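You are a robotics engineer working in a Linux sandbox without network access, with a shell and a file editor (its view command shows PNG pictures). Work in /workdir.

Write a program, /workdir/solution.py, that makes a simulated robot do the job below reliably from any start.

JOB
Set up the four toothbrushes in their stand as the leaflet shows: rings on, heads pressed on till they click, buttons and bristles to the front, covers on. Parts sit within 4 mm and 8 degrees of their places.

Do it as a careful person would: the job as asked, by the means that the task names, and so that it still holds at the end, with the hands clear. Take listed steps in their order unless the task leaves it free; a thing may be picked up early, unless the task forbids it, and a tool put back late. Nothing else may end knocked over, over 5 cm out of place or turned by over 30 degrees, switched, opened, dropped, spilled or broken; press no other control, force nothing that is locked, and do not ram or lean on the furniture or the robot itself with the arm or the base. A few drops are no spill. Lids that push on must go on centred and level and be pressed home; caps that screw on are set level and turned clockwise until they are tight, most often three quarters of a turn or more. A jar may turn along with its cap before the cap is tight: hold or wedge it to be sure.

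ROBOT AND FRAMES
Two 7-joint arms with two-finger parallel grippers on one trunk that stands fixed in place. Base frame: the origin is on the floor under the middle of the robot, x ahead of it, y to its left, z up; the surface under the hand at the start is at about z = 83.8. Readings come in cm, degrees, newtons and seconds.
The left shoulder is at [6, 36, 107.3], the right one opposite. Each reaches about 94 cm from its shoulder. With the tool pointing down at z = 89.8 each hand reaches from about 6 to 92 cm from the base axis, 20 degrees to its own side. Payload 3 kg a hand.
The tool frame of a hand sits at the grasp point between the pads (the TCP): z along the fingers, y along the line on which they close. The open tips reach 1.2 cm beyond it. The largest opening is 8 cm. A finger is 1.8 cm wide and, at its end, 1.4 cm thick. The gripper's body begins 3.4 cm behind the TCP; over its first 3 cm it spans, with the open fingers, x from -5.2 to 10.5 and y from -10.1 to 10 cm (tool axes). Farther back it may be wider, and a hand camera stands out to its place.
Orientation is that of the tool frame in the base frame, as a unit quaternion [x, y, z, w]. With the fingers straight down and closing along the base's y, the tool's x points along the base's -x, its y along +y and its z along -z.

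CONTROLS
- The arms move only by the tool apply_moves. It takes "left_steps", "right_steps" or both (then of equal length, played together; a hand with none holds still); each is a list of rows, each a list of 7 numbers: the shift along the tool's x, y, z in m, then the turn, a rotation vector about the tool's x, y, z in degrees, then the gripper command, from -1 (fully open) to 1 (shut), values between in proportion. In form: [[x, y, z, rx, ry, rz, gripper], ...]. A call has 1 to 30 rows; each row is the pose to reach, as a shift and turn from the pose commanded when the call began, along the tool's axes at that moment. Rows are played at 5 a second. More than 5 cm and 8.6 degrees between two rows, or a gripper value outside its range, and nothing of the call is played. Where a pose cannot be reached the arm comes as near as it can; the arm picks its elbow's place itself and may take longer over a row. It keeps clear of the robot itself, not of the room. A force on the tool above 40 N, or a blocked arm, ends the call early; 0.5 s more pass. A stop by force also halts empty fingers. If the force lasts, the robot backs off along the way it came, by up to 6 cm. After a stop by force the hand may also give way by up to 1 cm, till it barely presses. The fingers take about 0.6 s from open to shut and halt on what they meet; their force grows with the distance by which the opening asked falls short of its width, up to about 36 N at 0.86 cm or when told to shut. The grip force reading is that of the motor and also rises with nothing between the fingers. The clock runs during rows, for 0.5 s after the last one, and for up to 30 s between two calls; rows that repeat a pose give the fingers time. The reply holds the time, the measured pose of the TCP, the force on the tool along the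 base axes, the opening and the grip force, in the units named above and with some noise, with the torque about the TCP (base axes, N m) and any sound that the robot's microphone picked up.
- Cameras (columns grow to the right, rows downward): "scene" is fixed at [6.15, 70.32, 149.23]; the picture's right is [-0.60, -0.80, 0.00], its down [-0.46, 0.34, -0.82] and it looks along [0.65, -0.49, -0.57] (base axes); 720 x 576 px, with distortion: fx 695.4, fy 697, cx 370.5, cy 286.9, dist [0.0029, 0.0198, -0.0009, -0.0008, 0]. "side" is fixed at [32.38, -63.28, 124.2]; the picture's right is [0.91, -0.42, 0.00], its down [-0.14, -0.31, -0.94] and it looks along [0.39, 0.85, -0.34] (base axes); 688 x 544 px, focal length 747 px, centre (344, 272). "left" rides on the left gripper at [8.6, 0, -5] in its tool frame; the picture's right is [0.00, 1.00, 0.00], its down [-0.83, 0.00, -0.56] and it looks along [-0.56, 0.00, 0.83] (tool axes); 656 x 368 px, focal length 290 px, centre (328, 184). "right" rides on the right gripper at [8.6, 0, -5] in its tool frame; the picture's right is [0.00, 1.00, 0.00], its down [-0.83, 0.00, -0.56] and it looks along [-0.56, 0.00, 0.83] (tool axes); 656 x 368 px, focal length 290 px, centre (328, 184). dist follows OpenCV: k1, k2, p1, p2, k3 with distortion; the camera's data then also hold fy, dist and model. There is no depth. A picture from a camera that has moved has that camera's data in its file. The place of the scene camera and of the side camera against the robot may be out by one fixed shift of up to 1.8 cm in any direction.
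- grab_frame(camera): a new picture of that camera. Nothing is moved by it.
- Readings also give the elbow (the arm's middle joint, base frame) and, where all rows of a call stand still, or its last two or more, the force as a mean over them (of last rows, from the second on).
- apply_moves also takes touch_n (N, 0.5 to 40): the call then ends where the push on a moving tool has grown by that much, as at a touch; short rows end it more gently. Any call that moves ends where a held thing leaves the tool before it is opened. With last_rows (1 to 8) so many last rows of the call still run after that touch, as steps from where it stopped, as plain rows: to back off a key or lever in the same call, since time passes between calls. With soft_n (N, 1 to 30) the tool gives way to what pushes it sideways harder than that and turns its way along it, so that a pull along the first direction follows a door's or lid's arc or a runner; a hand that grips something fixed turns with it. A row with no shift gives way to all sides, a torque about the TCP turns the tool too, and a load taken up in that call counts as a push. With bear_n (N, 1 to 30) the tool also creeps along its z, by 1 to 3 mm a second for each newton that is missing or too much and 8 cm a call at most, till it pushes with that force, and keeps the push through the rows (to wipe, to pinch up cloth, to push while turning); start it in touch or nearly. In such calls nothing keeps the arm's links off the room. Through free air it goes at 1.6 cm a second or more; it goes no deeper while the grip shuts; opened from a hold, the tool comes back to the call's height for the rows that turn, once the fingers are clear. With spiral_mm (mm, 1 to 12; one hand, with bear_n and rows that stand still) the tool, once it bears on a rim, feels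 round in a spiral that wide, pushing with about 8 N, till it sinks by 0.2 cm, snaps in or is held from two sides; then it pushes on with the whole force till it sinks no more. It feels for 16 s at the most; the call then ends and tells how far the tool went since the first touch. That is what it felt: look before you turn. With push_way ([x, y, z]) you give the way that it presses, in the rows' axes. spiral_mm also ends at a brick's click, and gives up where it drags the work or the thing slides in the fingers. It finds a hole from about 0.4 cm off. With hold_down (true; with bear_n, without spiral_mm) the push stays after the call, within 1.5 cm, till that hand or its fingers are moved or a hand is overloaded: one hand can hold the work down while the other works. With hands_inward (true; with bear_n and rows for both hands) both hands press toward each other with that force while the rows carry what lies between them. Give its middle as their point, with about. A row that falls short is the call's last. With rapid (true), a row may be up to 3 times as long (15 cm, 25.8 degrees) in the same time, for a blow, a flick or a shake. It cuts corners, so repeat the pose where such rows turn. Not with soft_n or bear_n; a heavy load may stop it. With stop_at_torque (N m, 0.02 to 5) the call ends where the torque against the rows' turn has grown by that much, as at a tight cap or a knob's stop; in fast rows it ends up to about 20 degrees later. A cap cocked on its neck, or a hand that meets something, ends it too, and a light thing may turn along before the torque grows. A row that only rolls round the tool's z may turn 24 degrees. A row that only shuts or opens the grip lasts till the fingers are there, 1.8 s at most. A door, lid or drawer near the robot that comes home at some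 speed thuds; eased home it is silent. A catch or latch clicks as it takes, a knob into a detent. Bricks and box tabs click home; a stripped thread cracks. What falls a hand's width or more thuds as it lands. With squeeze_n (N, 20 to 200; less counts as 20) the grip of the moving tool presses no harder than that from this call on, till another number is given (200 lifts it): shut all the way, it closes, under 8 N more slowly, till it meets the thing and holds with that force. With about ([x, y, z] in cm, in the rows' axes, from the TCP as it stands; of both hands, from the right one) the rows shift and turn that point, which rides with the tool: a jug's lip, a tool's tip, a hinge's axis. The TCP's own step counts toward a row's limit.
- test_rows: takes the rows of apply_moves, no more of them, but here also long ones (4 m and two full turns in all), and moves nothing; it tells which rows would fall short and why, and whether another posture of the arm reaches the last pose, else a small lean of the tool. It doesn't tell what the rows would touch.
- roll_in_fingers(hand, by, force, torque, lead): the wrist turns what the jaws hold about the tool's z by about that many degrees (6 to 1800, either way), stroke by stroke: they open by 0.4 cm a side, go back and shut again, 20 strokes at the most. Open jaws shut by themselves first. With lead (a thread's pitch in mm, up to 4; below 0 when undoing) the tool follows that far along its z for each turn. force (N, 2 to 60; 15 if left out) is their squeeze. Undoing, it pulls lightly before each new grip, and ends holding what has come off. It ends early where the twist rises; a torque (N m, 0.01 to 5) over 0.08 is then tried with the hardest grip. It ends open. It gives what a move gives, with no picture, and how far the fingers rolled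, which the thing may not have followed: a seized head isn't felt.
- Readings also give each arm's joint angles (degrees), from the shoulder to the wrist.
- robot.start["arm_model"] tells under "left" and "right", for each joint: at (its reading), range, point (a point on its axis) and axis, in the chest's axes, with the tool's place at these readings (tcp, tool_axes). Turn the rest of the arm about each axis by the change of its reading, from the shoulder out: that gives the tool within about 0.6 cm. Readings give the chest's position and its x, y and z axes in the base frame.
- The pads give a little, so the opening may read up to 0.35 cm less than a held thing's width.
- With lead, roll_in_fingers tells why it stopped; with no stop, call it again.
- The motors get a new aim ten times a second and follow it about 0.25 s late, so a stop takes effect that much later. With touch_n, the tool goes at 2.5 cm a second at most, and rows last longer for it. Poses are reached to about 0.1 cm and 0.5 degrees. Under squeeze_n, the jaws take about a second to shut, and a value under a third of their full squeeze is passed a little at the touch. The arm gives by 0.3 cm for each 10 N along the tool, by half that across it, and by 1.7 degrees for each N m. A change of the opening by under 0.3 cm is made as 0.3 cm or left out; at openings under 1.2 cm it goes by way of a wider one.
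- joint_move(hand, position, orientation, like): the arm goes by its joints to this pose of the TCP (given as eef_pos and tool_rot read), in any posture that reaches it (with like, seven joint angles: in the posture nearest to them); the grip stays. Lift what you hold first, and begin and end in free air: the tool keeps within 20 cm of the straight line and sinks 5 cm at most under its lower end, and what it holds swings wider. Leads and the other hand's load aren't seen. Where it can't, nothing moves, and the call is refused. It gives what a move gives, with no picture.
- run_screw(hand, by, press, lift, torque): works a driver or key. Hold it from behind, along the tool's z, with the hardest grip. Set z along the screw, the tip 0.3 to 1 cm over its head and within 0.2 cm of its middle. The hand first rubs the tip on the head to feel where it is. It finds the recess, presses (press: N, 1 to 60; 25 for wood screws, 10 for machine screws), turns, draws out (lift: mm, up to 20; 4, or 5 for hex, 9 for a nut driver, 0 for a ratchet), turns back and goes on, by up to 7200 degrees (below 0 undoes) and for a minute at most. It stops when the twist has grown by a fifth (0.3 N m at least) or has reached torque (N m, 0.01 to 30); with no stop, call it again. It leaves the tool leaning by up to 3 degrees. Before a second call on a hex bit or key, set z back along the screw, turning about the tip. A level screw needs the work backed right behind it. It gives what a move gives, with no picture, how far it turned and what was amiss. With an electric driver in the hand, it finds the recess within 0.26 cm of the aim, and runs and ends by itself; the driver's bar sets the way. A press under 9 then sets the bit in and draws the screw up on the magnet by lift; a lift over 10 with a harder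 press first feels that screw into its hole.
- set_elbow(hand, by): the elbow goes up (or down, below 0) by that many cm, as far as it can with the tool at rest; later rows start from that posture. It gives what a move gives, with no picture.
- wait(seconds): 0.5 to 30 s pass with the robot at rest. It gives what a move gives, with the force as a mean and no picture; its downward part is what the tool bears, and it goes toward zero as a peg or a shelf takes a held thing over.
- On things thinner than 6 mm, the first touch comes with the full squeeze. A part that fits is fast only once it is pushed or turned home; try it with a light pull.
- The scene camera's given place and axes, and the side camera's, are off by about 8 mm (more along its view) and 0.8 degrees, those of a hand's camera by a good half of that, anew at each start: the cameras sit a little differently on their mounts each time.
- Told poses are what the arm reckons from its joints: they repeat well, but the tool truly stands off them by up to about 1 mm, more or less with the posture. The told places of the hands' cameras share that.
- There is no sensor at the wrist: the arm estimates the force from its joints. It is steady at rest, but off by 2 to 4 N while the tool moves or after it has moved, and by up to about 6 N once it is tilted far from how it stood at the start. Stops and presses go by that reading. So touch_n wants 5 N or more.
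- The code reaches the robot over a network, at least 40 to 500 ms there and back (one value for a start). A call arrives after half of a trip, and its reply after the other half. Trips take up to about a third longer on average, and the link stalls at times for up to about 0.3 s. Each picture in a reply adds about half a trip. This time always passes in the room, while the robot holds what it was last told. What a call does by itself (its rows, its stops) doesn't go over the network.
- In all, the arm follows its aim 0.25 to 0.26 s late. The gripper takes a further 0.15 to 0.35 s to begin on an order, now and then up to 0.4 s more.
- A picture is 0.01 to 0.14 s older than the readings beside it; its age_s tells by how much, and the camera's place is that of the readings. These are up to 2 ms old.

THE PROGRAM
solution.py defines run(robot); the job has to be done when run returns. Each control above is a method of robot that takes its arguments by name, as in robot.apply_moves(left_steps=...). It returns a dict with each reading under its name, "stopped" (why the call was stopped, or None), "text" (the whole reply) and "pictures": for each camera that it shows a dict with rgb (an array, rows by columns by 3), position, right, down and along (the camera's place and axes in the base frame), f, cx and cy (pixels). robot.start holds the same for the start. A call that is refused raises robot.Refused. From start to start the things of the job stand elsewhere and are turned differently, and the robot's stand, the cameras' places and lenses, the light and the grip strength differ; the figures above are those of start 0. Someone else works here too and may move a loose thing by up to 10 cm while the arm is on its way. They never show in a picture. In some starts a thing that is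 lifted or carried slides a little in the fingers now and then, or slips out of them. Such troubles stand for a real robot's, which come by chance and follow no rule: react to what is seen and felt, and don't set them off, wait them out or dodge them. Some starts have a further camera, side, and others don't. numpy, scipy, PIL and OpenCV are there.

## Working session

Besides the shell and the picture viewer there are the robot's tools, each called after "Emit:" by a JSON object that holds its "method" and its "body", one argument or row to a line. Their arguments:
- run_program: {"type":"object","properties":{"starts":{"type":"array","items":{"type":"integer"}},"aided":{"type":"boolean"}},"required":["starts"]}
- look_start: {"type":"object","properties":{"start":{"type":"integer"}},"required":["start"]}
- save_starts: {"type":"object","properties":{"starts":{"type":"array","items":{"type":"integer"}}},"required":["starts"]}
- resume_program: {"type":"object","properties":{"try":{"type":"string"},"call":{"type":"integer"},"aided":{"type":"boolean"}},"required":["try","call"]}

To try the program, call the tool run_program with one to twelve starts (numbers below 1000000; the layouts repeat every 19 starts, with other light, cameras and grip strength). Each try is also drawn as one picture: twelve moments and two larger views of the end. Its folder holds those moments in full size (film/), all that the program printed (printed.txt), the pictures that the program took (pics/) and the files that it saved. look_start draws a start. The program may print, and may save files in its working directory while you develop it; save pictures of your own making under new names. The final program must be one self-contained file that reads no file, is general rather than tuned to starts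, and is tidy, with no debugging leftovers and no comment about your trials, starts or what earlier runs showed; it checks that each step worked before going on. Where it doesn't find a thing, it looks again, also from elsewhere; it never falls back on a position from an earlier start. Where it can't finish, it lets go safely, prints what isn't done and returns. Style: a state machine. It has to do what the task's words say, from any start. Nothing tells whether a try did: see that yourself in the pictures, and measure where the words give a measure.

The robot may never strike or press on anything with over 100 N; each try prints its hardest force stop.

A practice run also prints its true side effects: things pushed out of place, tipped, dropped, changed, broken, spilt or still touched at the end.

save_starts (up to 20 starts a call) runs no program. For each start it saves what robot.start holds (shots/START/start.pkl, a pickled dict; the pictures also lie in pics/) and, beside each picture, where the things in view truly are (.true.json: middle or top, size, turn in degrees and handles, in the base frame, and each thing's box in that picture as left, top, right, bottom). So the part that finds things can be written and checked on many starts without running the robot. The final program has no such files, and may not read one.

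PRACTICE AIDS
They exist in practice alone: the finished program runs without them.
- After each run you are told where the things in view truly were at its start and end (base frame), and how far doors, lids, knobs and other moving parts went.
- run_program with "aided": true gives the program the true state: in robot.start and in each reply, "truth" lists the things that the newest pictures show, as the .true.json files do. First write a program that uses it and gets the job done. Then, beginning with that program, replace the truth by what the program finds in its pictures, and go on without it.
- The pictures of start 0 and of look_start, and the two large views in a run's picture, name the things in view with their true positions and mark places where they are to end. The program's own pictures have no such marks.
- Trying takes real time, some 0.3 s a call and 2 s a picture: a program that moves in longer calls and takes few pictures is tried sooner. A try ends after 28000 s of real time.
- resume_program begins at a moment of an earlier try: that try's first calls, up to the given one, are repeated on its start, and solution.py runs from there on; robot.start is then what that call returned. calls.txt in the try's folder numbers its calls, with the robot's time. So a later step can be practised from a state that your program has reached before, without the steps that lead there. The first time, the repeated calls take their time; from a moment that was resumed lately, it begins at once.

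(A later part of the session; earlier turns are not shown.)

Emit:
{"method": "run_program", "body": {
  "starts": [19,20,21,22,23,24,25,26],
  "aided": true
}}

```text
start 19: the program ran to its end; ended at 752 s after 284 calls; force stops 0; side effects: none; picture: runs/027_start19/film.png
truly, at the start (base frame, cm): toothbrush stand middle [68.2, 21.4, 85.6], turned -124.0 degrees; teal toothbrush handle middle [74.4, 46.4, 92.0], turned -89.0 degrees; yellow marker ring middle [65.3, 52.8, 85.0], turned -89.0 degrees; blue brush cover middle [66.3, 1.3, 85.8], turned -91.0 degrees; black toothbrush handle middle [74.1, 59.6, 92.0], turned -89.0 degrees; red marker ring middle [65.5, 39.6, 85.0], turned -89.0 degrees; blue brush cover middle [66.2, -5.3, 85.8], turned -91.0 degrees; pink toothbrush handle middle [74.5, 39.8, 92.0], turned -89.0 degrees; green marker ring middle [65.1, 59.4, 85.0], turned -89.0 degrees; blue brush cover middle [65.0, -13.8, 85.8], turned 74.0 degrees; purple toothbrush handle middle [74.2, 53.0, 92.0], turned -89.0 degrees; orange marker ring middle [65.4, 46.2, 85.0], turned -89.0 degrees; blue brush cover middle [66.1, -18.5, 85.8], turned -91.0 degrees; white brush head middle [75.2, 1.2, 88.2], turned -91.0 degrees; white brush head middle [75.2, -5.5, 88.2], turned -51.0 degrees; white brush head middle [75.1, -12.0, 88.2], turned -121.0 degrees
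truly, at the end (base frame, cm): toothbrush stand middle [68.2, 21.4, 85.6], turned -124.0 degrees; teal toothbrush handle middle [72.5, 27.7, 92.1], turned -124.0 degrees; yellow marker ring middle [72.4, 27.7, 97.1], turned -101.0 degrees; blue brush cover middle [69.5, 23.7, 103.8], turned -35.0 degrees; black toothbrush handle middle [69.7, 23.6, 92.1], turned -124.0 degrees; red marker ring middle [69.7, 23.5, 97.1], turned -90.0 degrees; blue brush cover middle [72.2, 27.8, 103.8], turned -124.0 degrees; pink toothbrush handle middle [66.9, 19.3, 92.1], turned -124.0 degrees; green marker ring middle [66.9, 19.4, 97.1], turned -129.0 degrees; blue brush cover middle [66.6, 19.6, 103.8], turned 56.0 degrees; purple toothbrush handle middle [64.1, 15.2, 92.1], turned -124.0 degrees; orange marker ring middle [64.1, 15.2, 97.1], turned -121.0 degrees; blue brush cover middle [63.8, 15.3, 103.8], turned -125.0 degrees; white brush head middle [66.8, 19.4, 101.1], turned -123.0 degrees; white brush head middle [69.6, 23.6, 101.1], turned -125.0 degrees; white brush head middle [72.4, 27.7, 101.1], turned -123.0 degrees
All four brushes are set up.

start 20: the program ran to its end; ended at 710 s after 293 calls; force stops 0; side effects: none; picture: runs/027_start20/film.png
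truly, at the start (base frame, cm): toothbrush stand middle [78.5, 7.2, 85.6], turned -78.0 degrees; teal toothbrush handle middle [78.4, 31.1, 92.0], turned -85.0 degrees; yellow marker ring middle [68.8, 36.9, 85.0], turned -85.0 degrees; blue brush cover middle [69.9, -11.3, 85.8], turned -93.0 degrees; black toothbrush handle middle [77.2, 44.2, 92.0], turned -85.0 degrees; red marker ring middle [70.0, 23.7, 85.0], turned -85.0 degrees; blue brush cover middle [67.6, -18.7, 85.8], turned -160.0 degrees; pink toothbrush handle middle [78.9, 24.5, 92.0], turned -85.0 degrees; green marker ring middle [68.2, 43.4, 85.0], turned -85.0 degrees; blue brush cover middle [67.4, -26.0, 85.8], turned -56.0 degrees; purple toothbrush handle middle [77.8, 37.7, 92.0], turned -85.0 degrees; orange marker ring middle [69.4, 30.3, 85.0], turned -85.0 degrees; blue brush cover middle [69.0, -31.1, 85.8], turned -93.0 degrees; white brush head middle [78.8, -11.7, 88.2], turned -93.0 degrees; white brush head middle [78.5, -18.4, 88.2], turned -53.0 degrees; white brush head middle [78.2, -24.9, 88.2], turned -123.0 degrees
truly, at the end (base frame, cm): toothbrush stand middle [78.5, 7.2, 85.6], turned -78.0 degrees; teal toothbrush handle middle [76.9, 14.5, 92.1], turned -77.0 degrees; yellow marker ring middle [76.9, 14.6, 97.1], turned -98.0 degrees; blue brush cover middle [76.6, 14.5, 103.8], turned -78.0 degrees; black toothbrush handle middle [77.9, 9.6, 92.1], turned -77.0 degrees; red marker ring middle [77.9, 9.6, 97.1], turned -94.0 degrees; blue brush cover middle [77.6, 9.5, 103.8], turned -77.0 degrees; pink toothbrush handle middle [79.0, 4.7, 92.1], turned -78.0 degrees; green marker ring middle [79.0, 4.7, 97.1], turned -82.0 degrees; blue brush cover middle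 [78.7, 4.8, 103.8], turned -167.0 degrees; purple toothbrush handle middle [80.1, -0.1, 92.1], turned -77.0 degrees; orange marker ring middle [80.0, -0.2, 97.1], turned -77.0 degrees; blue brush cover middle [79.6, -0.2, 103.8], turned -168.0 degrees; white brush head middle [78.9, 4.7, 101.1], turned -77.0 degrees; white brush head middle [76.8, 14.5, 101.1], turned -78.0 degrees; white brush head middle [77.8, 9.6, 101.1], turned -77.0 degrees
All four brushes are set up.

start 21: the program ran to its end; ended at 1531 s after 574 calls; force stops 0; side effects: none; picture: runs/027_start21/film.png
truly, at the start (base frame, cm): toothbrush stand middle [81.7, 15.9, 85.6], turned -80.0 degrees; teal toothbrush handle middle [85.4, 40.9, 92.0], turned -90.0 degrees; yellow marker ring middle [76.4, 47.6, 85.0], turned -90.0 degrees; blue brush cover middle [72.7, -2.1, 85.8], turned -93.0 degrees; black toothbrush handle middle [85.4, 54.1, 92.0], turned -90.0 degrees; red marker ring middle [74.8, 33.0, 85.0], turned -53.0 degrees; blue brush cover middle [72.4, -8.7, 85.8], turned -93.0 degrees; pink toothbrush handle middle [85.3, 34.3, 92.0], turned -90.0 degrees; green marker ring middle [76.4, 54.2, 85.0], turned -90.0 degrees; blue brush cover middle [72.0, -15.3, 85.8], turned -93.0 degrees; purple toothbrush handle middle [85.4, 47.5, 92.0], turned -90.0 degrees; orange marker ring middle [76.4, 41.0, 85.0], turned -90.0 degrees; blue brush cover middle [71.7, -21.9, 85.8], turned -93.0 degrees; white brush head middle [81.6, -2.6, 88.2], turned -93.0 degrees; white brush head middle [81.3, -9.2, 88.2], turned -53.0 degrees; white brush head middle [81.0, -15.7, 88.2], turned -123.0 degrees
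truly, at the end (base frame, cm): toothbrush stand middle [81.7, 15.9, 85.6], turned -80.0 degrees; teal toothbrush handle middle [80.5, 23.4, 92.1], turned -80.0 degrees; yellow marker ring middle [80.5, 23.4, 97.1], turned -106.0 degrees; blue brush cover middle [80.2, 23.3, 103.8], turned -80.0 degrees; black toothbrush handle middle [81.3, 18.5, 92.1], turned -80.0 degrees; red marker ring middle [81.3, 18.5, 97.1], turned -78.0 degrees; blue brush cover middle [81.0, 18.4, 103.8], turned -79.0 degrees; pink toothbrush handle middle [82.3, 13.4, 92.1], turned -80.0 degrees; green marker ring middle [82.3, 13.4, 97.1], turned -112.0 degrees; blue brush cover middle [82.8, 8.5, 103.8], turned -81.0 degrees; purple toothbrush handle middle [83.1, 8.5, 92.1], turned -80.0 degrees; orange marker ring middle [83.2, 8.5, 97.1], turned -133.0 degrees; blue brush cover middle [82.0, 13.4, 103.8], turned -172.0 degrees; white brush head middle [82.2, 13.4, 101.1], turned -84.0 degrees; white brush head middle [83.0, 8.5, 101.1], turned -83.0 degrees; white brush head middle [81.2, 18.5, 101.1], turned -79.0 degrees
Setback: the red ring slipped out of the fingers.
Setback: the cover slipped out of the fingers.
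Setback: the cover slipped out of the fingers.
All four brushes are set up.

start 22: the program ran to its end; ended at 782 s after 289 calls; force stops 0; side effects: none; picture: runs/027_start22/film.png
truly, at the start (base frame, cm): toothbrush stand middle [72.8, 11.9, 85.6], turned -101.0 degrees; teal toothbrush handle middle [72.0, 38.1, 92.0], turned -97.0 degrees; yellow marker ring middle [63.8, 45.8, 85.0], turned -97.0 degrees; blue brush cover middle [66.0, -7.7, 85.8], turned -96.0 degrees; black toothbrush handle middle [73.6, 51.2, 92.0], turned -97.0 degrees; red marker ring middle [62.2, 32.7, 85.0], turned -97.0 degrees; blue brush cover middle [65.2, -14.2, 85.8], turned -96.0 degrees; pink toothbrush handle middle [71.1, 31.6, 92.0], turned -97.0 degrees; green marker ring middle [64.6, 52.3, 85.0], turned -97.0 degrees; blue brush cover middle [64.5, -20.8, 85.8], turned -96.0 degrees; purple toothbrush handle middle [72.8, 44.7, 92.0], turned -97.0 degrees; orange marker ring middle [61.5, 37.7, 85.0], turned 27.0 degrees; blue brush cover middle [61.9, -26.7, 85.8], turned -92.0 degrees; white brush head middle [74.8, -8.7, 88.2], turned -96.0 degrees; white brush head middle [74.1, -15.3, 88.2], turned -56.0 degrees; white brush head middle [73.4, -21.7, 88.2], turned -126.0 degrees
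truly, at the end (base frame, cm): toothbrush stand middle [72.8, 11.9, 85.6], turned -101.0 degrees; teal toothbrush handle middle [74.2, 19.3, 92.1], turned -101.0 degrees; yellow marker ring middle [74.1, 19.3, 97.1], turned -117.0 degrees; blue brush cover middle [73.8, 19.4, 103.8], turned -100.0 degrees; black toothbrush handle middle [73.3, 14.4, 92.1], turned -100.0 degrees; red marker ring middle [73.2, 14.4, 97.1], turned -121.0 degrees; blue brush cover middle [72.1, 9.5, 103.8], turned -100.0 degrees; pink toothbrush handle middle [72.4, 9.4, 92.1], turned -100.0 degrees; green marker ring middle [72.3, 9.4, 97.1], turned -131.0 degrees; blue brush cover middle [72.9, 14.5, 103.8], turned -101.0 degrees; purple toothbrush handle middle [71.4, 4.5, 92.1], turned -101.0 degrees; orange marker ring middle [71.4, 4.6, 97.1], turned -59.0 degrees; blue brush cover middle [71.1, 4.5, 103.8], turned -102.0 degrees; white brush head middle [74.1, 19.3, 101.1], turned -100.0 degrees; white brush head middle [73.2, 14.4, 101.1], turned -102.0 degrees; white brush head middle [72.3, 9.4, 101.1], turned -101.0 degrees
All four brushes are set up.

start 23: the program ran to its end; ended at 798 s after 287 calls; force stops 0; side effects: none; picture: runs/027_start23/film.png
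truly, at the start (base frame, cm): toothbrush stand middle [72.8, 6.7, 85.6], turned -82.0 degrees; teal toothbrush handle middle [78.3, 31.2, 92.0], turned -98.0 degrees; yellow marker ring middle [70.3, 39.0, 85.0], turned -98.0 degrees; blue brush cover middle [72.6, -10.2, 85.8], turned 22.0 degrees; black toothbrush handle middle [80.1, 44.3, 92.0], turned -98.0 degrees; red marker ring middle [68.5, 25.9, 85.0], turned -98.0 degrees; blue brush cover middle [70.2, -17.2, 85.8], turned -93.0 degrees; pink toothbrush handle middle [77.4, 24.6, 92.0], turned -98.0 degrees; green marker ring middle [71.2, 45.5, 85.0], turned -98.0 degrees; blue brush cover middle [71.4, -25.8, 85.8], turned -103.0 degrees; purple toothbrush handle middle [79.2, 37.7, 92.0], turned -98.0 degrees; orange marker ring middle [69.4, 32.4, 85.0], turned -98.0 degrees; blue brush cover middle [69.5, -30.4, 85.8], turned -93.0 degrees; white brush head middle [79.5, -11.2, 88.2], turned -93.0 degrees; white brush head middle [79.2, -17.8, 88.2], turned -53.0 degrees; white brush head middle [78.8, -24.3, 88.2], turned -123.0 degrees
truly, at the end (base frame, cm): toothbrush stand middle [72.8, 6.7, 85.6], turned -82.0 degrees; teal toothbrush handle middle [71.7, 14.2, 92.1], turned -82.0 degrees; yellow marker ring middle [71.7, 14.2, 97.1], turned -125.0 degrees; blue brush cover middle [72.9, 4.3, 103.8], turned 8.0 degrees; black toothbrush handle middle [72.4, 9.2, 92.1], turned -82.0 degrees; red marker ring middle [72.4, 9.2, 97.1], turned -111.0 degrees; blue brush cover middle [71.4, 14.2, 103.8], turned -83.0 degrees; pink toothbrush handle middle [73.2, 4.3, 92.1], turned -83.0 degrees; green marker ring middle [73.2, 4.3, 97.1], turned -122.0 degrees; blue brush cover middle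 [72.2, 9.2, 103.8], turned -172.0 degrees; purple toothbrush handle middle [73.8, -0.7, 92.1], turned -82.0 degrees; orange marker ring middle [73.7, -0.7, 97.1], turned -125.0 degrees; blue brush cover middle [73.4, -0.8, 103.8], turned -82.0 degrees; white brush head middle [73.1, 4.3, 101.1], turned -82.0 degrees; white brush head middle [71.6, 14.2, 101.1], turned -83.0 degrees; white brush head middle [72.4, 9.2, 101.1], turned -82.0 degrees
All four brushes are set up.

start 24: the program ran to its end; ended at 776 s after 283 calls; force stops 0; side effects: none; picture: runs/027_start24/film.png
truly, at the start (base frame, cm): toothbrush stand middle [75.7, 27.5, 85.6], turned -71.0 degrees; teal toothbrush handle middle [77.0, 51.6, 92.0], turned -98.0 degrees; yellow marker ring middle [69.0, 59.3, 85.0], turned -98.0 degrees; blue brush cover middle [70.6, 10.6, 85.8], turned -96.0 degrees; black toothbrush handle middle [78.8, 64.6, 92.0], turned -98.0 degrees; red marker ring middle [67.2, 46.2, 85.0], turned -98.0 degrees; blue brush cover middle [69.9, 4.0, 85.8], turned -96.0 degrees; pink toothbrush handle middle [76.2, 45.0, 92.0], turned -98.0 degrees; green marker ring middle [69.9, 65.8, 85.0], turned -98.0 degrees; blue brush cover middle [69.2, -2.6, 85.8], turned -96.0 degrees; purple toothbrush handle middle [77.9, 58.1, 92.0], turned -98.0 degrees; orange marker ring middle [68.1, 52.8, 85.0], turned -98.0 degrees; blue brush cover middle [68.5, -9.1, 85.8], turned -96.0 degrees; white brush head middle [79.5, 9.6, 88.2], turned -96.0 degrees; white brush head middle [78.8, 3.0, 88.2], turned -56.0 degrees; white brush head middle [78.1, -3.5, 88.2], turned -126.0 degrees
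truly, at the end (base frame, cm): toothbrush stand middle [75.7, 27.5, 85.6], turned -71.0 degrees; teal toothbrush handle middle [73.4, 34.7, 92.1], turned -70.0 degrees; yellow marker ring middle [73.4, 34.7, 97.1], turned -115.0 degrees; blue brush cover middle [73.0, 34.5, 103.8], turned -72.0 degrees; black toothbrush handle middle [74.9, 29.9, 92.1], turned -71.0 degrees; red marker ring middle [74.9, 29.9, 97.1], turned -121.0 degrees; blue brush cover middle [76.2, 25.1, 103.8], turned -71.0 degrees; pink toothbrush handle middle [76.5, 25.2, 92.1], turned -71.0 degrees; green marker ring middle [76.5, 25.3, 97.1], turned -142.0 degrees; blue brush cover middle [74.7, 29.8, 103.8], turned -72.0 degrees; purple toothbrush handle middle [78.0, 20.4, 92.1], turned -71.0 degrees; orange marker ring middle [78.0, 20.4, 97.1], turned -129.0 degrees; blue brush cover middle [77.7, 20.1, 103.8], turned -70.0 degrees; white brush head middle [76.4, 25.2, 101.1], turned -71.0 degrees; white brush head middle [74.9, 29.9, 101.1], turned -72.0 degrees; white brush head middle [73.3, 34.6, 101.1], turned -71.0 degrees
All four brushes are set up.

start 25: the program ran to its end; ended at 774 s after 315 calls; force stops 0; side effects: none; picture: runs/027_start25/film.png
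truly, at the start (base frame, cm): toothbrush stand middle [77.0, 7.3, 85.6], turned -112.0 degrees; teal toothbrush handle middle [81.0, 31.1, 92.0], turned -92.0 degrees; yellow marker ring middle [72.3, 38.0, 85.0], turned -92.0 degrees; blue brush cover middle [73.4, -10.0, 85.8], turned -94.0 degrees; black toothbrush handle middle [81.5, 44.3, 92.0], turned -92.0 degrees; red marker ring middle [71.8, 24.8, 85.0], turned -92.0 degrees; blue brush cover middle [73.0, -16.6, 85.8], turned -94.0 degrees; pink toothbrush handle middle [80.8, 24.5, 92.0], turned -92.0 degrees; green marker ring middle [70.7, 43.3, 85.0], turned -34.0 degrees; blue brush cover middle [72.5, -23.2, 85.8], turned -94.0 degrees; purple toothbrush handle middle [81.3, 37.7, 92.0], turned -92.0 degrees; orange marker ring middle [72.0, 31.4, 85.0], turned -92.0 degrees; blue brush cover middle [72.1, -29.8, 85.8], turned -94.0 degrees; white brush head middle [82.3, -10.6, 88.2], turned -94.0 degrees; white brush head middle [81.9, -17.3, 88.2], turned -54.0 degrees; white brush head middle [81.4, -23.8, 88.2], turned -124.0 degrees
truly, at the end (base frame, cm): toothbrush stand middle [77.0, 7.3, 85.6], turned -112.0 degrees; teal toothbrush handle middle [79.8, 14.3, 92.1], turned -113.0 degrees; yellow marker ring middle [79.8, 14.3, 97.1], turned -109.0 degrees; blue brush cover middle [79.6, 14.5, 103.8], turned 158.0 degrees; black toothbrush handle middle [78.0, 9.7, 92.1], turned -112.0 degrees; red marker ring middle [78.0, 9.7, 97.1], turned -104.0 degrees; blue brush cover middle [77.7, 9.8, 103.8], turned -111.0 degrees; pink toothbrush handle middle [76.1, 5.0, 92.1], turned -111.0 degrees; green marker ring middle [76.1, 5.0, 97.1], turned -69.0 degrees; blue brush cover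 middle [75.7, 5.0, 103.8], turned -112.0 degrees; purple toothbrush handle middle [74.3, 0.3, 92.1], turned -111.0 degrees; orange marker ring middle [74.3, 0.4, 97.1], turned -87.0 degrees; blue brush cover middle [73.8, 0.4, 103.8], turned -21.0 degrees; white brush head middle [79.7, 14.3, 101.1], turned -112.0 degrees; white brush head middle [76.0, 5.0, 101.1], turned -113.0 degrees; white brush head middle [77.9, 9.8, 101.1], turned -112.0 degrees
All four brushes are set up.

start 26: the program ran to its end; ended at 784 s after 281 calls; force stops 0; side effects: none; picture: runs/027_start26/film.png
truly, at the start (base frame, cm): toothbrush stand middle [74.7, 5.2, 85.6], turned -87.0 degrees; teal toothbrush handle middle [71.9, 30.4, 92.0], turned -85.0 degrees; yellow marker ring middle [62.3, 36.1, 85.0], turned -85.0 degrees; blue brush cover middle [63.0, -13.8, 85.8], turned -90.0 degrees; black toothbrush handle middle [70.6, 43.6, 92.0], turned -85.0 degrees; red marker ring middle [63.5, 23.0, 85.0], turned -85.0 degrees; blue brush cover middle [61.4, -18.5, 85.8], turned 78.0 degrees; pink toothbrush handle middle [72.5, 23.8, 92.0], turned -85.0 degrees; green marker ring middle [61.7, 42.7, 85.0], turned -85.0 degrees; blue brush cover middle [63.1, -27.0, 85.8], turned -90.0 degrees; purple toothbrush handle middle [71.3, 37.0, 92.0], turned -85.0 degrees; orange marker ring middle [62.9, 29.6, 85.0], turned -85.0 degrees; blue brush cover middle [63.1, -33.6, 85.8], turned -90.0 degrees; white brush head middle [72.0, -13.7, 88.2], turned -90.0 degrees; white brush head middle [72.0, -20.4, 88.2], turned -50.0 degrees; white brush head middle [72.0, -26.9, 88.2], turned -120.0 degrees
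truly, at the end (base frame, cm): toothbrush stand middle [74.7, 5.2, 85.6], turned -87.0 degrees; teal toothbrush handle middle [74.3, 12.7, 92.1], turned -85.0 degrees; yellow marker ring middle [74.3, 12.7, 97.1], turned -103.0 degrees; blue brush cover middle [74.0, 12.7, 103.8], turned -86.0 degrees; black toothbrush handle middle [74.6, 7.7, 92.1], turned -86.0 degrees; red marker ring middle [74.5, 7.7, 97.1], turned -101.0 degrees; blue brush cover middle [74.3, 7.8, 103.8], turned -176.0 degrees; pink toothbrush handle middle [74.9, 2.7, 92.1], turned -87.0 degrees; green marker ring middle [74.8, 2.7, 97.1], turned -118.0 degrees; blue brush cover middle [74.6, 2.7, 103.8], turned -177.0 degrees; purple toothbrush handle middle [75.1, -2.3, 92.1], turned -86.0 degrees; orange marker ring middle [75.0, -2.3, 97.1], turned -61.0 degrees; blue brush cover middle [74.7, -2.3, 103.8], turned -87.0 degrees; white brush head middle [74.2, 12.7, 101.1], turned -85.0 degrees; white brush head middle [74.5, 7.7, 101.1], turned -87.0 degrees; white brush head middle [75.0, -2.3, 101.1], turned -87.0 degrees
All four brushes are set up.
```

```bash
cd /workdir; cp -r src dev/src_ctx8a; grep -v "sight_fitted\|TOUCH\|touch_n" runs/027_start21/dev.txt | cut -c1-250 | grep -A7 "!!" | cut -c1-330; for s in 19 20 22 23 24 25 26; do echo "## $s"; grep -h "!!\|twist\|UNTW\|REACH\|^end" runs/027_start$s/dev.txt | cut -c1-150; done
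```

```text
  !! carry Setback('the red ring slipped out of the fingers')
  recover
  survey
    take_stock #39 missing [] ri[76.3 47.6 84.6]354 ri[73.1 23.9 83.8]2 ri[76.4 54.2 84.6]4 TRUE 
  inspect
== call 144 t=397 cpu=105 green ring at [76.35 54.24 84.63] -> 2  left side 0 pitch 20 cost 2.5
    sight_loose #41 green ring d [-0.02  0.01 -0.01] 0 err [-0.07  0.05 -0.03] -0 lean 0.1/0
    sight_held #42 green ring s 0.77/102 d [ 0.05  0.02 -0.02] [-0.33  0.16 -0.  ] err [-0.01  0.01 -0.1 ] -0 lean 0.5/1
--
  !! carry Setback('the cover slipped out of the fingers')
  recover
  survey
    take_stock #81 missing [] co[72.4 -8.7 84.5]87 co[ 72.1 -15.3  84.6]87 co[72.7 -2.1 84.6]86 co[ 76.3 -12.3  84.6]86? TRUE cover[ 76.6 -12.3  85.7]/90
  inspect
  examine
    UNTWIST right [ 66.07 -11.56 111.68] [81.3, 32.1, -71.2, 93.1, 22.5, 71.6, 57.0]
      -> [ 56.   -31.82 114.79] [13.3, -2.9, -8.6, 108.5, 0.4, 86.3, 4.7]
--
  !! carry Setback('the cover slipped out of the fingers')
  recover
  survey
    take_stock #115 missing [] co[72.4 -8.7 84.6]88 co[ 72.  -15.3  84.6]86 co[72.7 -2.1 84.6]357 co[76.4 -5.3 84.6]25? TRUE cover[76.6 -5.3 85.7]/90
  inspect
  examine
    sight_cover #119 3 views [77.09 -6.42 85.72] axis [-0.38  0.92 -0.01] err [ 0.02  0.03 -0.  ] -26 lean 90.8/90
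== call 460 t=1240 cpu=230 cover at [77.09 -6.42 85.72] -> 3 [76.64 -6.   84.92] left side -180 pitch 26 FALLEN obl 0.0 to lean 17 cost 4.1
## 19
end t=752 cpu=90 pics=61 setbacks=0
## 20
    UNTWIST right [ 65.98   4.7  112.  ] [86.0, 35.1, -64.2, 90.5, 30.1, 53.1, 6.3]
end t=710 cpu=84 pics=62 setbacks=0
## 22
end t=782 cpu=88 pics=61 setbacks=0
## 23
end t=798 cpu=89 pics=62 setbacks=0
## 24
end t=776 cpu=111 pics=63 setbacks=0
## 25
end t=774 cpu=106 pics=66 setbacks=0
## 26
end t=784 cpu=107 pics=61 setbacks=0
```

View /workdir/runs/027_start21/film.png

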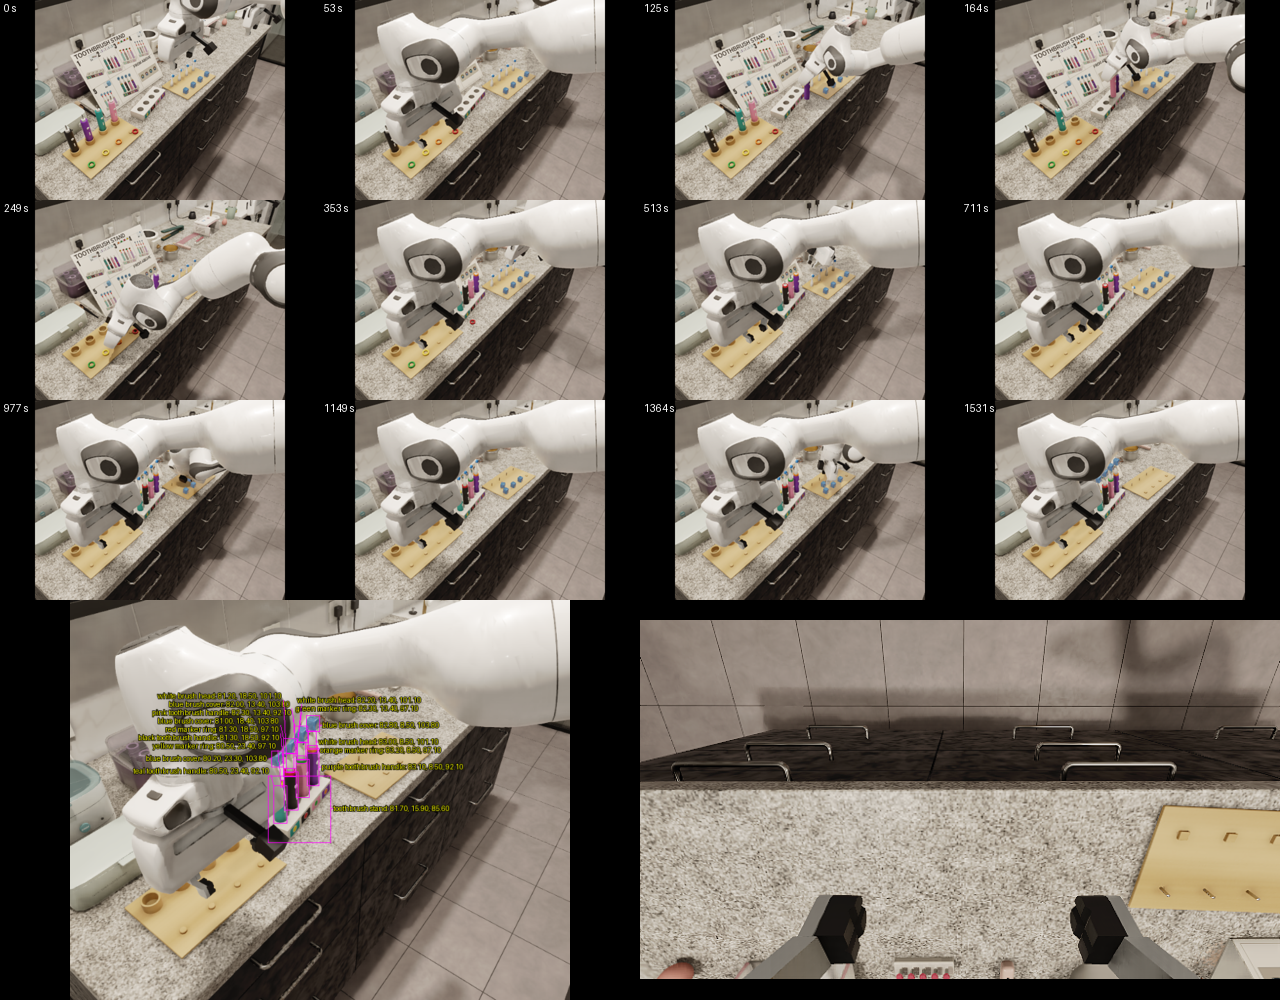

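Emit:
{"method": "run_program", "body": {
  "starts": [27,28,29,30,31,32,37],
  "aided": true
}}

```text
start 27: the program ran to its end; ended at 701 s after 286 calls; force stops 0; side effects: none; picture: runs/028_start27/film.png
truly, at the start (base frame, cm): toothbrush stand middle [73.4, 16.2, 85.6], turned -69.0 degrees; teal toothbrush handle middle [77.0, 39.7, 92.0], turned -95.0 degrees; yellow marker ring middle [68.7, 47.1, 85.0], turned -95.0 degrees; blue brush cover middle [68.3, -3.1, 85.8], turned -86.0 degrees; black toothbrush handle middle [78.2, 52.8, 92.0], turned -95.0 degrees; red marker ring middle [67.4, 34.0, 85.0], turned -95.0 degrees; blue brush cover middle [68.7, -9.7, 85.8], turned -86.0 degrees; pink toothbrush handle middle [76.4, 33.1, 92.0], turned -95.0 degrees; green marker ring middle [69.3, 53.7, 85.0], turned -95.0 degrees; blue brush cover middle [69.2, -16.3, 85.8], turned -86.0 degrees; purple toothbrush handle middle [77.6, 46.2, 92.0], turned -95.0 degrees; orange marker ring middle [68.0, 40.5, 85.0], turned -95.0 degrees; blue brush cover middle [69.7, -22.9, 85.8], turned -86.0 degrees; white brush head middle [77.2, -2.5, 88.2], turned -86.0 degrees; white brush head middle [77.7, -9.1, 88.2], turned -46.0 degrees; white brush head middle [78.1, -15.6, 88.2], turned -116.0 degrees
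truly, at the end (base frame, cm): toothbrush stand middle [73.4, 16.2, 85.6], turned -69.0 degrees; teal toothbrush handle middle [70.8, 23.3, 92.1], turned -69.0 degrees; yellow marker ring middle [70.8, 23.3, 97.1], turned -122.0 degrees; blue brush cover middle [70.6, 23.2, 103.8], turned -70.0 degrees; black toothbrush handle middle [72.5, 18.5, 92.1], turned -69.0 degrees; red marker ring middle [72.5, 18.5, 97.1], turned -88.0 degrees; blue brush cover middle [72.1, 18.4, 103.8], turned -70.0 degrees; pink toothbrush handle middle [74.3, 13.9, 92.1], turned -69.0 degrees; green marker ring middle [74.3, 13.9, 97.1], turned -121.0 degrees; blue brush cover middle [74.0, 13.8, 103.8], turned -70.0 degrees; purple toothbrush handle middle [76.1, 9.2, 92.1], turned -68.0 degrees; orange marker ring middle [76.1, 9.2, 97.1], turned -121.0 degrees; blue brush cover middle [75.9, 9.0, 103.8], turned -160.0 degrees; white brush head middle [70.7, 23.3, 101.1], turned -70.0 degrees; white brush head middle [72.4, 18.5, 101.1], turned -71.0 degrees; white brush head middle [74.2, 13.9, 101.1], turned -69.0 degrees
All four brushes are set up.

start 28: the program ran to its end; ended at 764 s after 286 calls; force stops 0; side effects: none; picture: runs/028_start28/film.png
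truly, at the start (base frame, cm): toothbrush stand middle [73.9, 5.1, 85.6], turned 2.0 degrees; teal toothbrush handle middle [76.9, 30.8, 92.0], turned -88.0 degrees; yellow marker ring middle [67.7, 37.1, 85.0], turned -88.0 degrees; blue brush cover middle [69.5, -13.3, 85.8], turned -85.0 degrees; black toothbrush handle middle [76.5, 44.0, 92.0], turned -88.0 degrees; red marker ring middle [68.1, 23.9, 85.0], turned -88.0 degrees; blue brush cover middle [70.1, -19.9, 85.8], turned -85.0 degrees; pink toothbrush handle middle [77.1, 24.2, 92.0], turned -88.0 degrees; green marker ring middle [67.6, 43.7, 85.0], turned -88.0 degrees; blue brush cover middle [70.0, -28.4, 85.8], turned 101.0 degrees; purple toothbrush handle middle [76.7, 37.4, 92.0], turned -88.0 degrees; orange marker ring middle [67.9, 30.5, 85.0], turned -88.0 degrees; blue brush cover middle [71.3, -33.0, 85.8], turned -85.0 degrees; white brush head middle [78.3, -12.5, 88.2], turned -85.0 degrees; white brush head middle [79.0, -19.1, 88.2], turned -45.0 degrees; white brush head middle [79.6, -25.6, 88.2], turned -115.0 degrees
truly, at the end (base frame, cm): toothbrush stand middle [73.9, 5.1, 85.6], turned 2.0 degrees; teal toothbrush handle middle [66.4, 4.8, 92.1], turned 1.0 degrees; yellow marker ring middle [66.4, 4.8, 97.1], turned -93.0 degrees; blue brush cover middle [81.4, 5.1, 103.8], turned -88.0 degrees; black toothbrush handle middle [71.3, 5.0, 92.1], turned 1.0 degrees; red marker ring middle [71.3, 5.0, 97.1], turned -98.0 degrees; blue brush cover middle [76.4, 4.8, 103.8], turned -88.0 degrees; pink toothbrush handle middle [76.4, 5.1, 92.1], turned 6.0 degrees; green marker ring middle [76.4, 5.1, 97.1], turned -120.0 degrees; blue brush cover middle [71.4, 4.7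, 103.8], turned 2.0 degrees; purple toothbrush handle middle [81.4, 5.4, 92.1], turned -2.0 degrees; orange marker ring middle [81.4, 5.4, 97.1], turned -133.0 degrees; blue brush cover middle [66.3, 4.5, 103.8], turned -87.0 degrees; white brush head middle [81.4, 5.3, 101.1], turned 3.0 degrees; white brush head middle [71.3, 4.9, 101.1], turned 2.0 degrees; white brush head middle [76.4, 5.1, 101.1], turned 5.0 degrees
All four brushes are set up.

start 29: the program ran to its end; ended at 668 s after 279 calls; force stops 0; side effects: none; picture: runs/028_start29/film.png
truly, at the start (base frame, cm): toothbrush stand middle [78.1, 11.6, 85.6], turned -98.0 degrees; teal toothbrush handle middle [76.1, 35.4, 92.0], turned -90.0 degrees; yellow marker ring middle [67.1, 42.0, 85.0], turned -90.0 degrees; blue brush cover middle [68.3, -4.8, 85.8], turned -92.0 degrees; black toothbrush handle middle [76.1, 48.6, 92.0], turned -90.0 degrees; red marker ring middle [67.9, 27.0, 85.0], turned 150.0 degrees; blue brush cover middle [68.1, -11.4, 85.8], turned -92.0 degrees; pink toothbrush handle middle [76.1, 28.8, 92.0], turned -90.0 degrees; green marker ring middle [66.7, 50.5, 85.0], turned 48.0 degrees; blue brush cover middle [67.8, -18.0, 85.8], turned -92.0 degrees; purple toothbrush handle middle [76.1, 42.0, 92.0], turned -90.0 degrees; orange marker ring middle [67.1, 35.4, 85.0], turned -90.0 degrees; blue brush cover middle [67.6, -24.6, 85.8], turned -92.0 degrees; white brush head middle [77.2, -5.1, 88.2], turned -92.0 degrees; white brush head middle [77.0, -11.8, 88.2], turned -52.0 degrees; white brush head middle [76.7, -18.3, 88.2], turned -122.0 degrees
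truly, at the end (base frame, cm): toothbrush stand middle [78.1, 11.6, 85.6], turned -98.0 degrees; teal toothbrush handle middle [79.1, 19.1, 92.1], turned -98.0 degrees; yellow marker ring middle [79.0, 19.1, 97.1], turned -100.0 degrees; blue brush cover middle [78.7, 19.2, 103.8], turned -98.0 degrees; black toothbrush handle middle [78.4, 14.1, 92.1], turned -98.0 degrees; red marker ring middle [78.5, 14.1, 97.1], turned -176.0 degrees; blue brush cover middle [78.2, 14.2, 103.8], turned -98.0 degrees; pink toothbrush handle middle [77.8, 9.1, 92.1], turned -98.0 degrees; green marker ring middle [77.8, 9.1, 97.1], turned -52.0 degrees; blue brush cover middle [77.5, 9.1, 103.8], turned -97.0 degrees; purple toothbrush handle middle [77.1, 4.2, 92.1], turned -98.0 degrees; orange marker ring middle [77.1, 4.2, 97.1], turned -131.0 degrees; blue brush cover middle [76.8, 4.3, 103.8], turned 172.0 degrees; white brush head middle [79.0, 19.1, 101.1], turned -98.0 degrees; white brush head middle [78.4, 14.1, 101.1], turned -98.0 degrees; white brush head middle [77.7, 9.1, 101.1], turned -99.0 degrees
All four brushes are set up.

start 30: the program ran to its end; ended at 780 s after 289 calls; force stops 0; side effects: none; picture: runs/028_start30/film.png
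truly, at the start (base frame, cm): toothbrush stand middle [73.8, 26.5, 85.6], turned -98.0 degrees; teal toothbrush handle middle [79.7, 49.8, 92.0], turned -93.0 degrees; yellow marker ring middle [71.1, 56.9, 85.0], turned -93.0 degrees; blue brush cover middle [69.4, 7.7, 85.8], turned -94.0 degrees; black toothbrush handle middle [80.4, 63.0, 92.0], turned -93.0 degrees; red marker ring middle [68.8, 42.1, 85.0], turned -107.0 degrees; blue brush cover middle [68.9, 1.1, 85.8], turned -94.0 degrees; pink toothbrush handle middle [79.3, 43.2, 92.0], turned -93.0 degrees; green marker ring middle [71.4, 63.5, 85.0], turned -93.0 degrees; blue brush cover middle [68.4, -5.5, 85.8], turned -94.0 degrees; purple toothbrush handle middle [80.0, 56.4, 92.0], turned -93.0 degrees; orange marker ring middle [70.7, 50.3, 85.0], turned -93.0 degrees; blue brush cover middle [68.0, -12.1, 85.8], turned -94.0 degrees; white brush head middle [78.3, 7.0, 88.2], turned -94.0 degrees; white brush head middle [77.8, 0.4, 88.2], turned -54.0 degrees; white brush head middle [77.4, -6.1, 88.2], turned -124.0 degrees
truly, at the end (base frame, cm): toothbrush stand middle [73.8, 26.5, 85.6], turned -98.0 degrees; teal toothbrush handle middle [74.8, 33.9, 92.1], turned -97.0 degrees; yellow marker ring middle [74.8, 33.9, 97.1], turned -113.0 degrees; blue brush cover middle [74.5, 34.1, 103.8], turned -98.0 degrees; black toothbrush handle middle [74.1, 29.1, 92.1], turned -97.0 degrees; red marker ring middle [74.1, 29.1, 97.1], turned 171.0 degrees; blue brush cover middle [73.2, 24.1, 103.8], turned -97.0 degrees; pink toothbrush handle middle [73.6, 24.1, 92.1], turned -97.0 degrees; green marker ring middle [73.5, 24.0, 97.1], turned -123.0 degrees; blue brush cover middle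 [72.6, 19.3, 103.8], turned -98.0 degrees; purple toothbrush handle middle [72.9, 19.1, 92.1], turned -97.0 degrees; orange marker ring middle [72.9, 19.1, 97.1], turned -112.0 degrees; blue brush cover middle [73.8, 29.2, 103.8], turned -96.0 degrees; white brush head middle [73.5, 24.1, 101.1], turned -98.0 degrees; white brush head middle [72.8, 19.1, 101.1], turned -97.0 degrees; white brush head middle [74.1, 29.1, 101.1], turned -97.0 degrees
All four brushes are set up.

start 31: the program ran to its end; ended at 890 s after 308 calls; force stops 0; side effects: none; picture: runs/028_start31/film.png
truly, at the start (base frame, cm): toothbrush stand middle [74.6, 21.4, 85.6], turned -60.0 degrees; teal toothbrush handle middle [76.5, 50.1, 92.0], turned -87.0 degrees; yellow marker ring middle [67.2, 56.1, 85.0], turned -87.0 degrees; blue brush cover middle [70.6, 3.3, 85.8], turned -93.0 degrees; black toothbrush handle middle [75.8, 63.2, 92.0], turned -87.0 degrees; red marker ring middle [67.9, 43.0, 85.0], turned -87.0 degrees; blue brush cover middle [70.2, -3.3, 85.8], turned -93.0 degrees; pink toothbrush handle middle [76.9, 43.5, 92.0], turned -87.0 degrees; green marker ring middle [66.2, 60.6, 85.0], turned 110.0 degrees; blue brush cover middle [67.8, -11.2, 85.8], turned -55.0 degrees; purple toothbrush handle middle [76.2, 56.7, 92.0], turned -87.0 degrees; orange marker ring middle [65.7, 48.7, 85.0], turned -16.0 degrees; blue brush cover middle [68.0, -18.2, 85.8], turned 133.0 degrees; white brush head middle [79.5, 2.8, 88.2], turned -93.0 degrees; white brush head middle [79.2, -3.9, 88.2], turned -53.0 degrees; white brush head middle [78.8, -10.3, 88.2], turned -123.0 degrees
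truly, at the end (base frame, cm): toothbrush stand middle [74.6, 21.4, 85.6], turned -60.0 degrees; teal toothbrush handle middle [70.9, 27.9, 92.1], turned -60.0 degrees; yellow marker ring middle [70.9, 27.9, 97.1], turned -99.0 degrees; blue brush cover middle [70.6, 27.7, 103.8], turned -59.0 degrees; black toothbrush handle middle [73.3, 23.5, 92.1], turned -59.0 degrees; red marker ring middle [73.4, 23.5, 97.1], turned -108.0 degrees; blue brush cover middle [73.1, 23.3, 103.8], turned -59.0 degrees; pink toothbrush handle middle [75.9, 19.3, 92.1], turned -59.0 degrees; green marker ring middle [75.9, 19.3, 97.1], turned 39.0 degrees; blue brush cover middle [75.7, 19.1, 103.8], turned 30.0 degrees; purple toothbrush handle middle [78.4, 15.0, 92.1], turned -60.0 degrees; orange marker ring middle [78.3, 15.0, 97.1], turned -41.0 degrees; blue brush cover middle [78.1, 14.9, 103.8], turned -150.0 degrees; white brush head middle [70.8, 27.8, 101.1], turned -59.0 degrees; white brush head middle [75.8, 19.3, 101.1], turned -59.0 degrees; white brush head middle [73.3, 23.5, 101.1], turned -57.0 degrees
All four brushes are set up.

start 32: the program ran to its end; ended at 790 s after 291 calls; force stops 0; side effects: none; picture: runs/028_start32/film.png
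truly, at the start (base frame, cm): toothbrush stand middle [73.2, 12.2, 85.6], turned -108.0 degrees; teal toothbrush handle middle [75.9, 40.0, 92.0], turned -87.0 degrees; yellow marker ring middle [66.7, 46.1, 85.0], turned -87.0 degrees; blue brush cover middle [71.4, -6.7, 85.8], turned -77.0 degrees; black toothbrush handle middle [75.3, 53.1, 92.0], turned -87.0 degrees; red marker ring middle [67.3, 32.9, 85.0], turned -87.0 degrees; blue brush cover middle [69.5, -11.4, 85.8], turned -95.0 degrees; pink toothbrush handle middle [76.2, 33.4, 92.0], turned -87.0 degrees; green marker ring middle [66.3, 52.7, 85.0], turned -87.0 degrees; blue brush cover middle [70.6, -19.6, 85.8], turned 160.0 degrees; purple toothbrush handle middle [75.6, 46.5, 92.0], turned -87.0 degrees; orange marker ring middle [67.0, 39.5, 85.0], turned -87.0 degrees; blue brush cover middle [68.2, -24.6, 85.8], turned -95.0 degrees; white brush head middle [79.0, -5.7, 88.2], turned -95.0 degrees; white brush head middle [78.4, -12.3, 88.2], turned -55.0 degrees; white brush head middle [77.7, -18.8, 88.2], turned -125.0 degrees
truly, at the end (base frame, cm): toothbrush stand middle [73.2, 12.2, 85.6], turned -108.0 degrees; teal toothbrush handle middle [75.4, 19.4, 92.1], turned -107.0 degrees; yellow marker ring middle [75.5, 19.5, 97.1], turned -124.0 degrees; blue brush cover middle [75.1, 19.6, 103.8], turned -106.0 degrees; black toothbrush handle middle [74.0, 14.6, 92.1], turned -107.0 degrees; red marker ring middle [73.9, 14.6, 97.1], turned -101.0 degrees; blue brush cover middle [72.2, 10.0, 103.8], turned -107.0 degrees; pink toothbrush handle middle [72.4, 9.8, 92.1], turned -107.0 degrees; green marker ring middle [72.4, 9.9, 97.1], turned -122.0 degrees; blue brush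 cover middle [73.7, 14.7, 103.8], turned 161.0 degrees; purple toothbrush handle middle [70.9, 5.1, 92.1], turned -108.0 degrees; orange marker ring middle [70.8, 5.1, 97.1], turned -117.0 degrees; blue brush cover middle [70.5, 5.1, 103.8], turned -18.0 degrees; white brush head middle [75.3, 19.4, 101.1], turned -108.0 degrees; white brush head middle [73.9, 14.7, 101.1], turned -109.0 degrees; white brush head middle [72.3, 9.9, 101.1], turned -107.0 degrees
All four brushes are set up.

start 37: the program ran to its end; ended at 931 s after 352 calls; force stops 0; side effects: none; picture: runs/028_start37/film.png
truly, at the start (base frame, cm): toothbrush stand middle [83.3, 6.0, 85.6], turned -82.0 degrees; teal toothbrush handle middle [82.2, 30.9, 92.0], turned -93.0 degrees; yellow marker ring middle [73.6, 37.9, 85.0], turned -93.0 degrees; blue brush cover middle [75.5, -10.8, 85.8], turned -89.0 degrees; black toothbrush handle middle [82.9, 44.0, 92.0], turned -93.0 degrees; red marker ring middle [72.8, 24.8, 85.0], turned -93.0 degrees; blue brush cover middle [75.6, -17.4, 85.8], turned -89.0 degrees; pink toothbrush handle middle [81.8, 24.3, 92.0], turned -93.0 degrees; green marker ring middle [73.9, 44.5, 85.0], turned -93.0 degrees; blue brush cover middle [75.7, -24.0, 85.8], turned -89.0 degrees; purple toothbrush handle middle [82.6, 37.4, 92.0], turned -93.0 degrees; orange marker ring middle [73.2, 31.4, 85.0], turned -93.0 degrees; blue brush cover middle [74.0, -29.0, 85.8], turned -6.0 degrees; white brush head middle [84.4, -10.7, 88.2], turned -89.0 degrees; white brush head middle [84.5, -17.4, 88.2], turned -49.0 degrees; white brush head middle [84.6, -23.9, 88.2], turned -119.0 degrees
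truly, at the end (base frame, cm): toothbrush stand middle [83.3, 6.0, 85.6], turned -82.0 degrees; teal toothbrush handle middle [82.3, 13.4, 92.1], turned -82.0 degrees; yellow marker ring middle [82.2, 13.4, 97.1], turned -107.0 degrees; blue brush cover middle [82.1, 13.4, 103.8], turned -81.0 degrees; black toothbrush handle middle [83.0, 8.5, 92.1], turned -82.0 degrees; red marker ring middle [83.0, 8.5, 97.1], turned -114.0 degrees; blue brush cover middle [82.6, 8.3, 103.8], turned -82.0 degrees; pink toothbrush handle middle [83.6, 3.5, 92.1], turned -82.0 degrees; green marker ring middle [83.6, 3.5, 97.1], turned -102.0 degrees; blue brush cover middle [83.3, 3.5, 103.8], turned -173.0 degrees; purple toothbrush handle middle [84.3, -1.4, 92.1], turned -81.0 degrees; orange marker ring middle [84.4, -1.4, 97.1], turned -83.0 degrees; blue brush cover middle [84.0, -1.4, 103.8], turned -81.0 degrees; white brush head middle [82.2, 13.4, 101.1], turned -80.0 degrees; white brush head middle [82.9, 8.4, 101.1], turned -83.0 degrees; white brush head middle [84.2, -1.4, 101.1], turned -81.0 degrees
Setback: the black handle slid in the fingers.
All four brushes are set up.
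```

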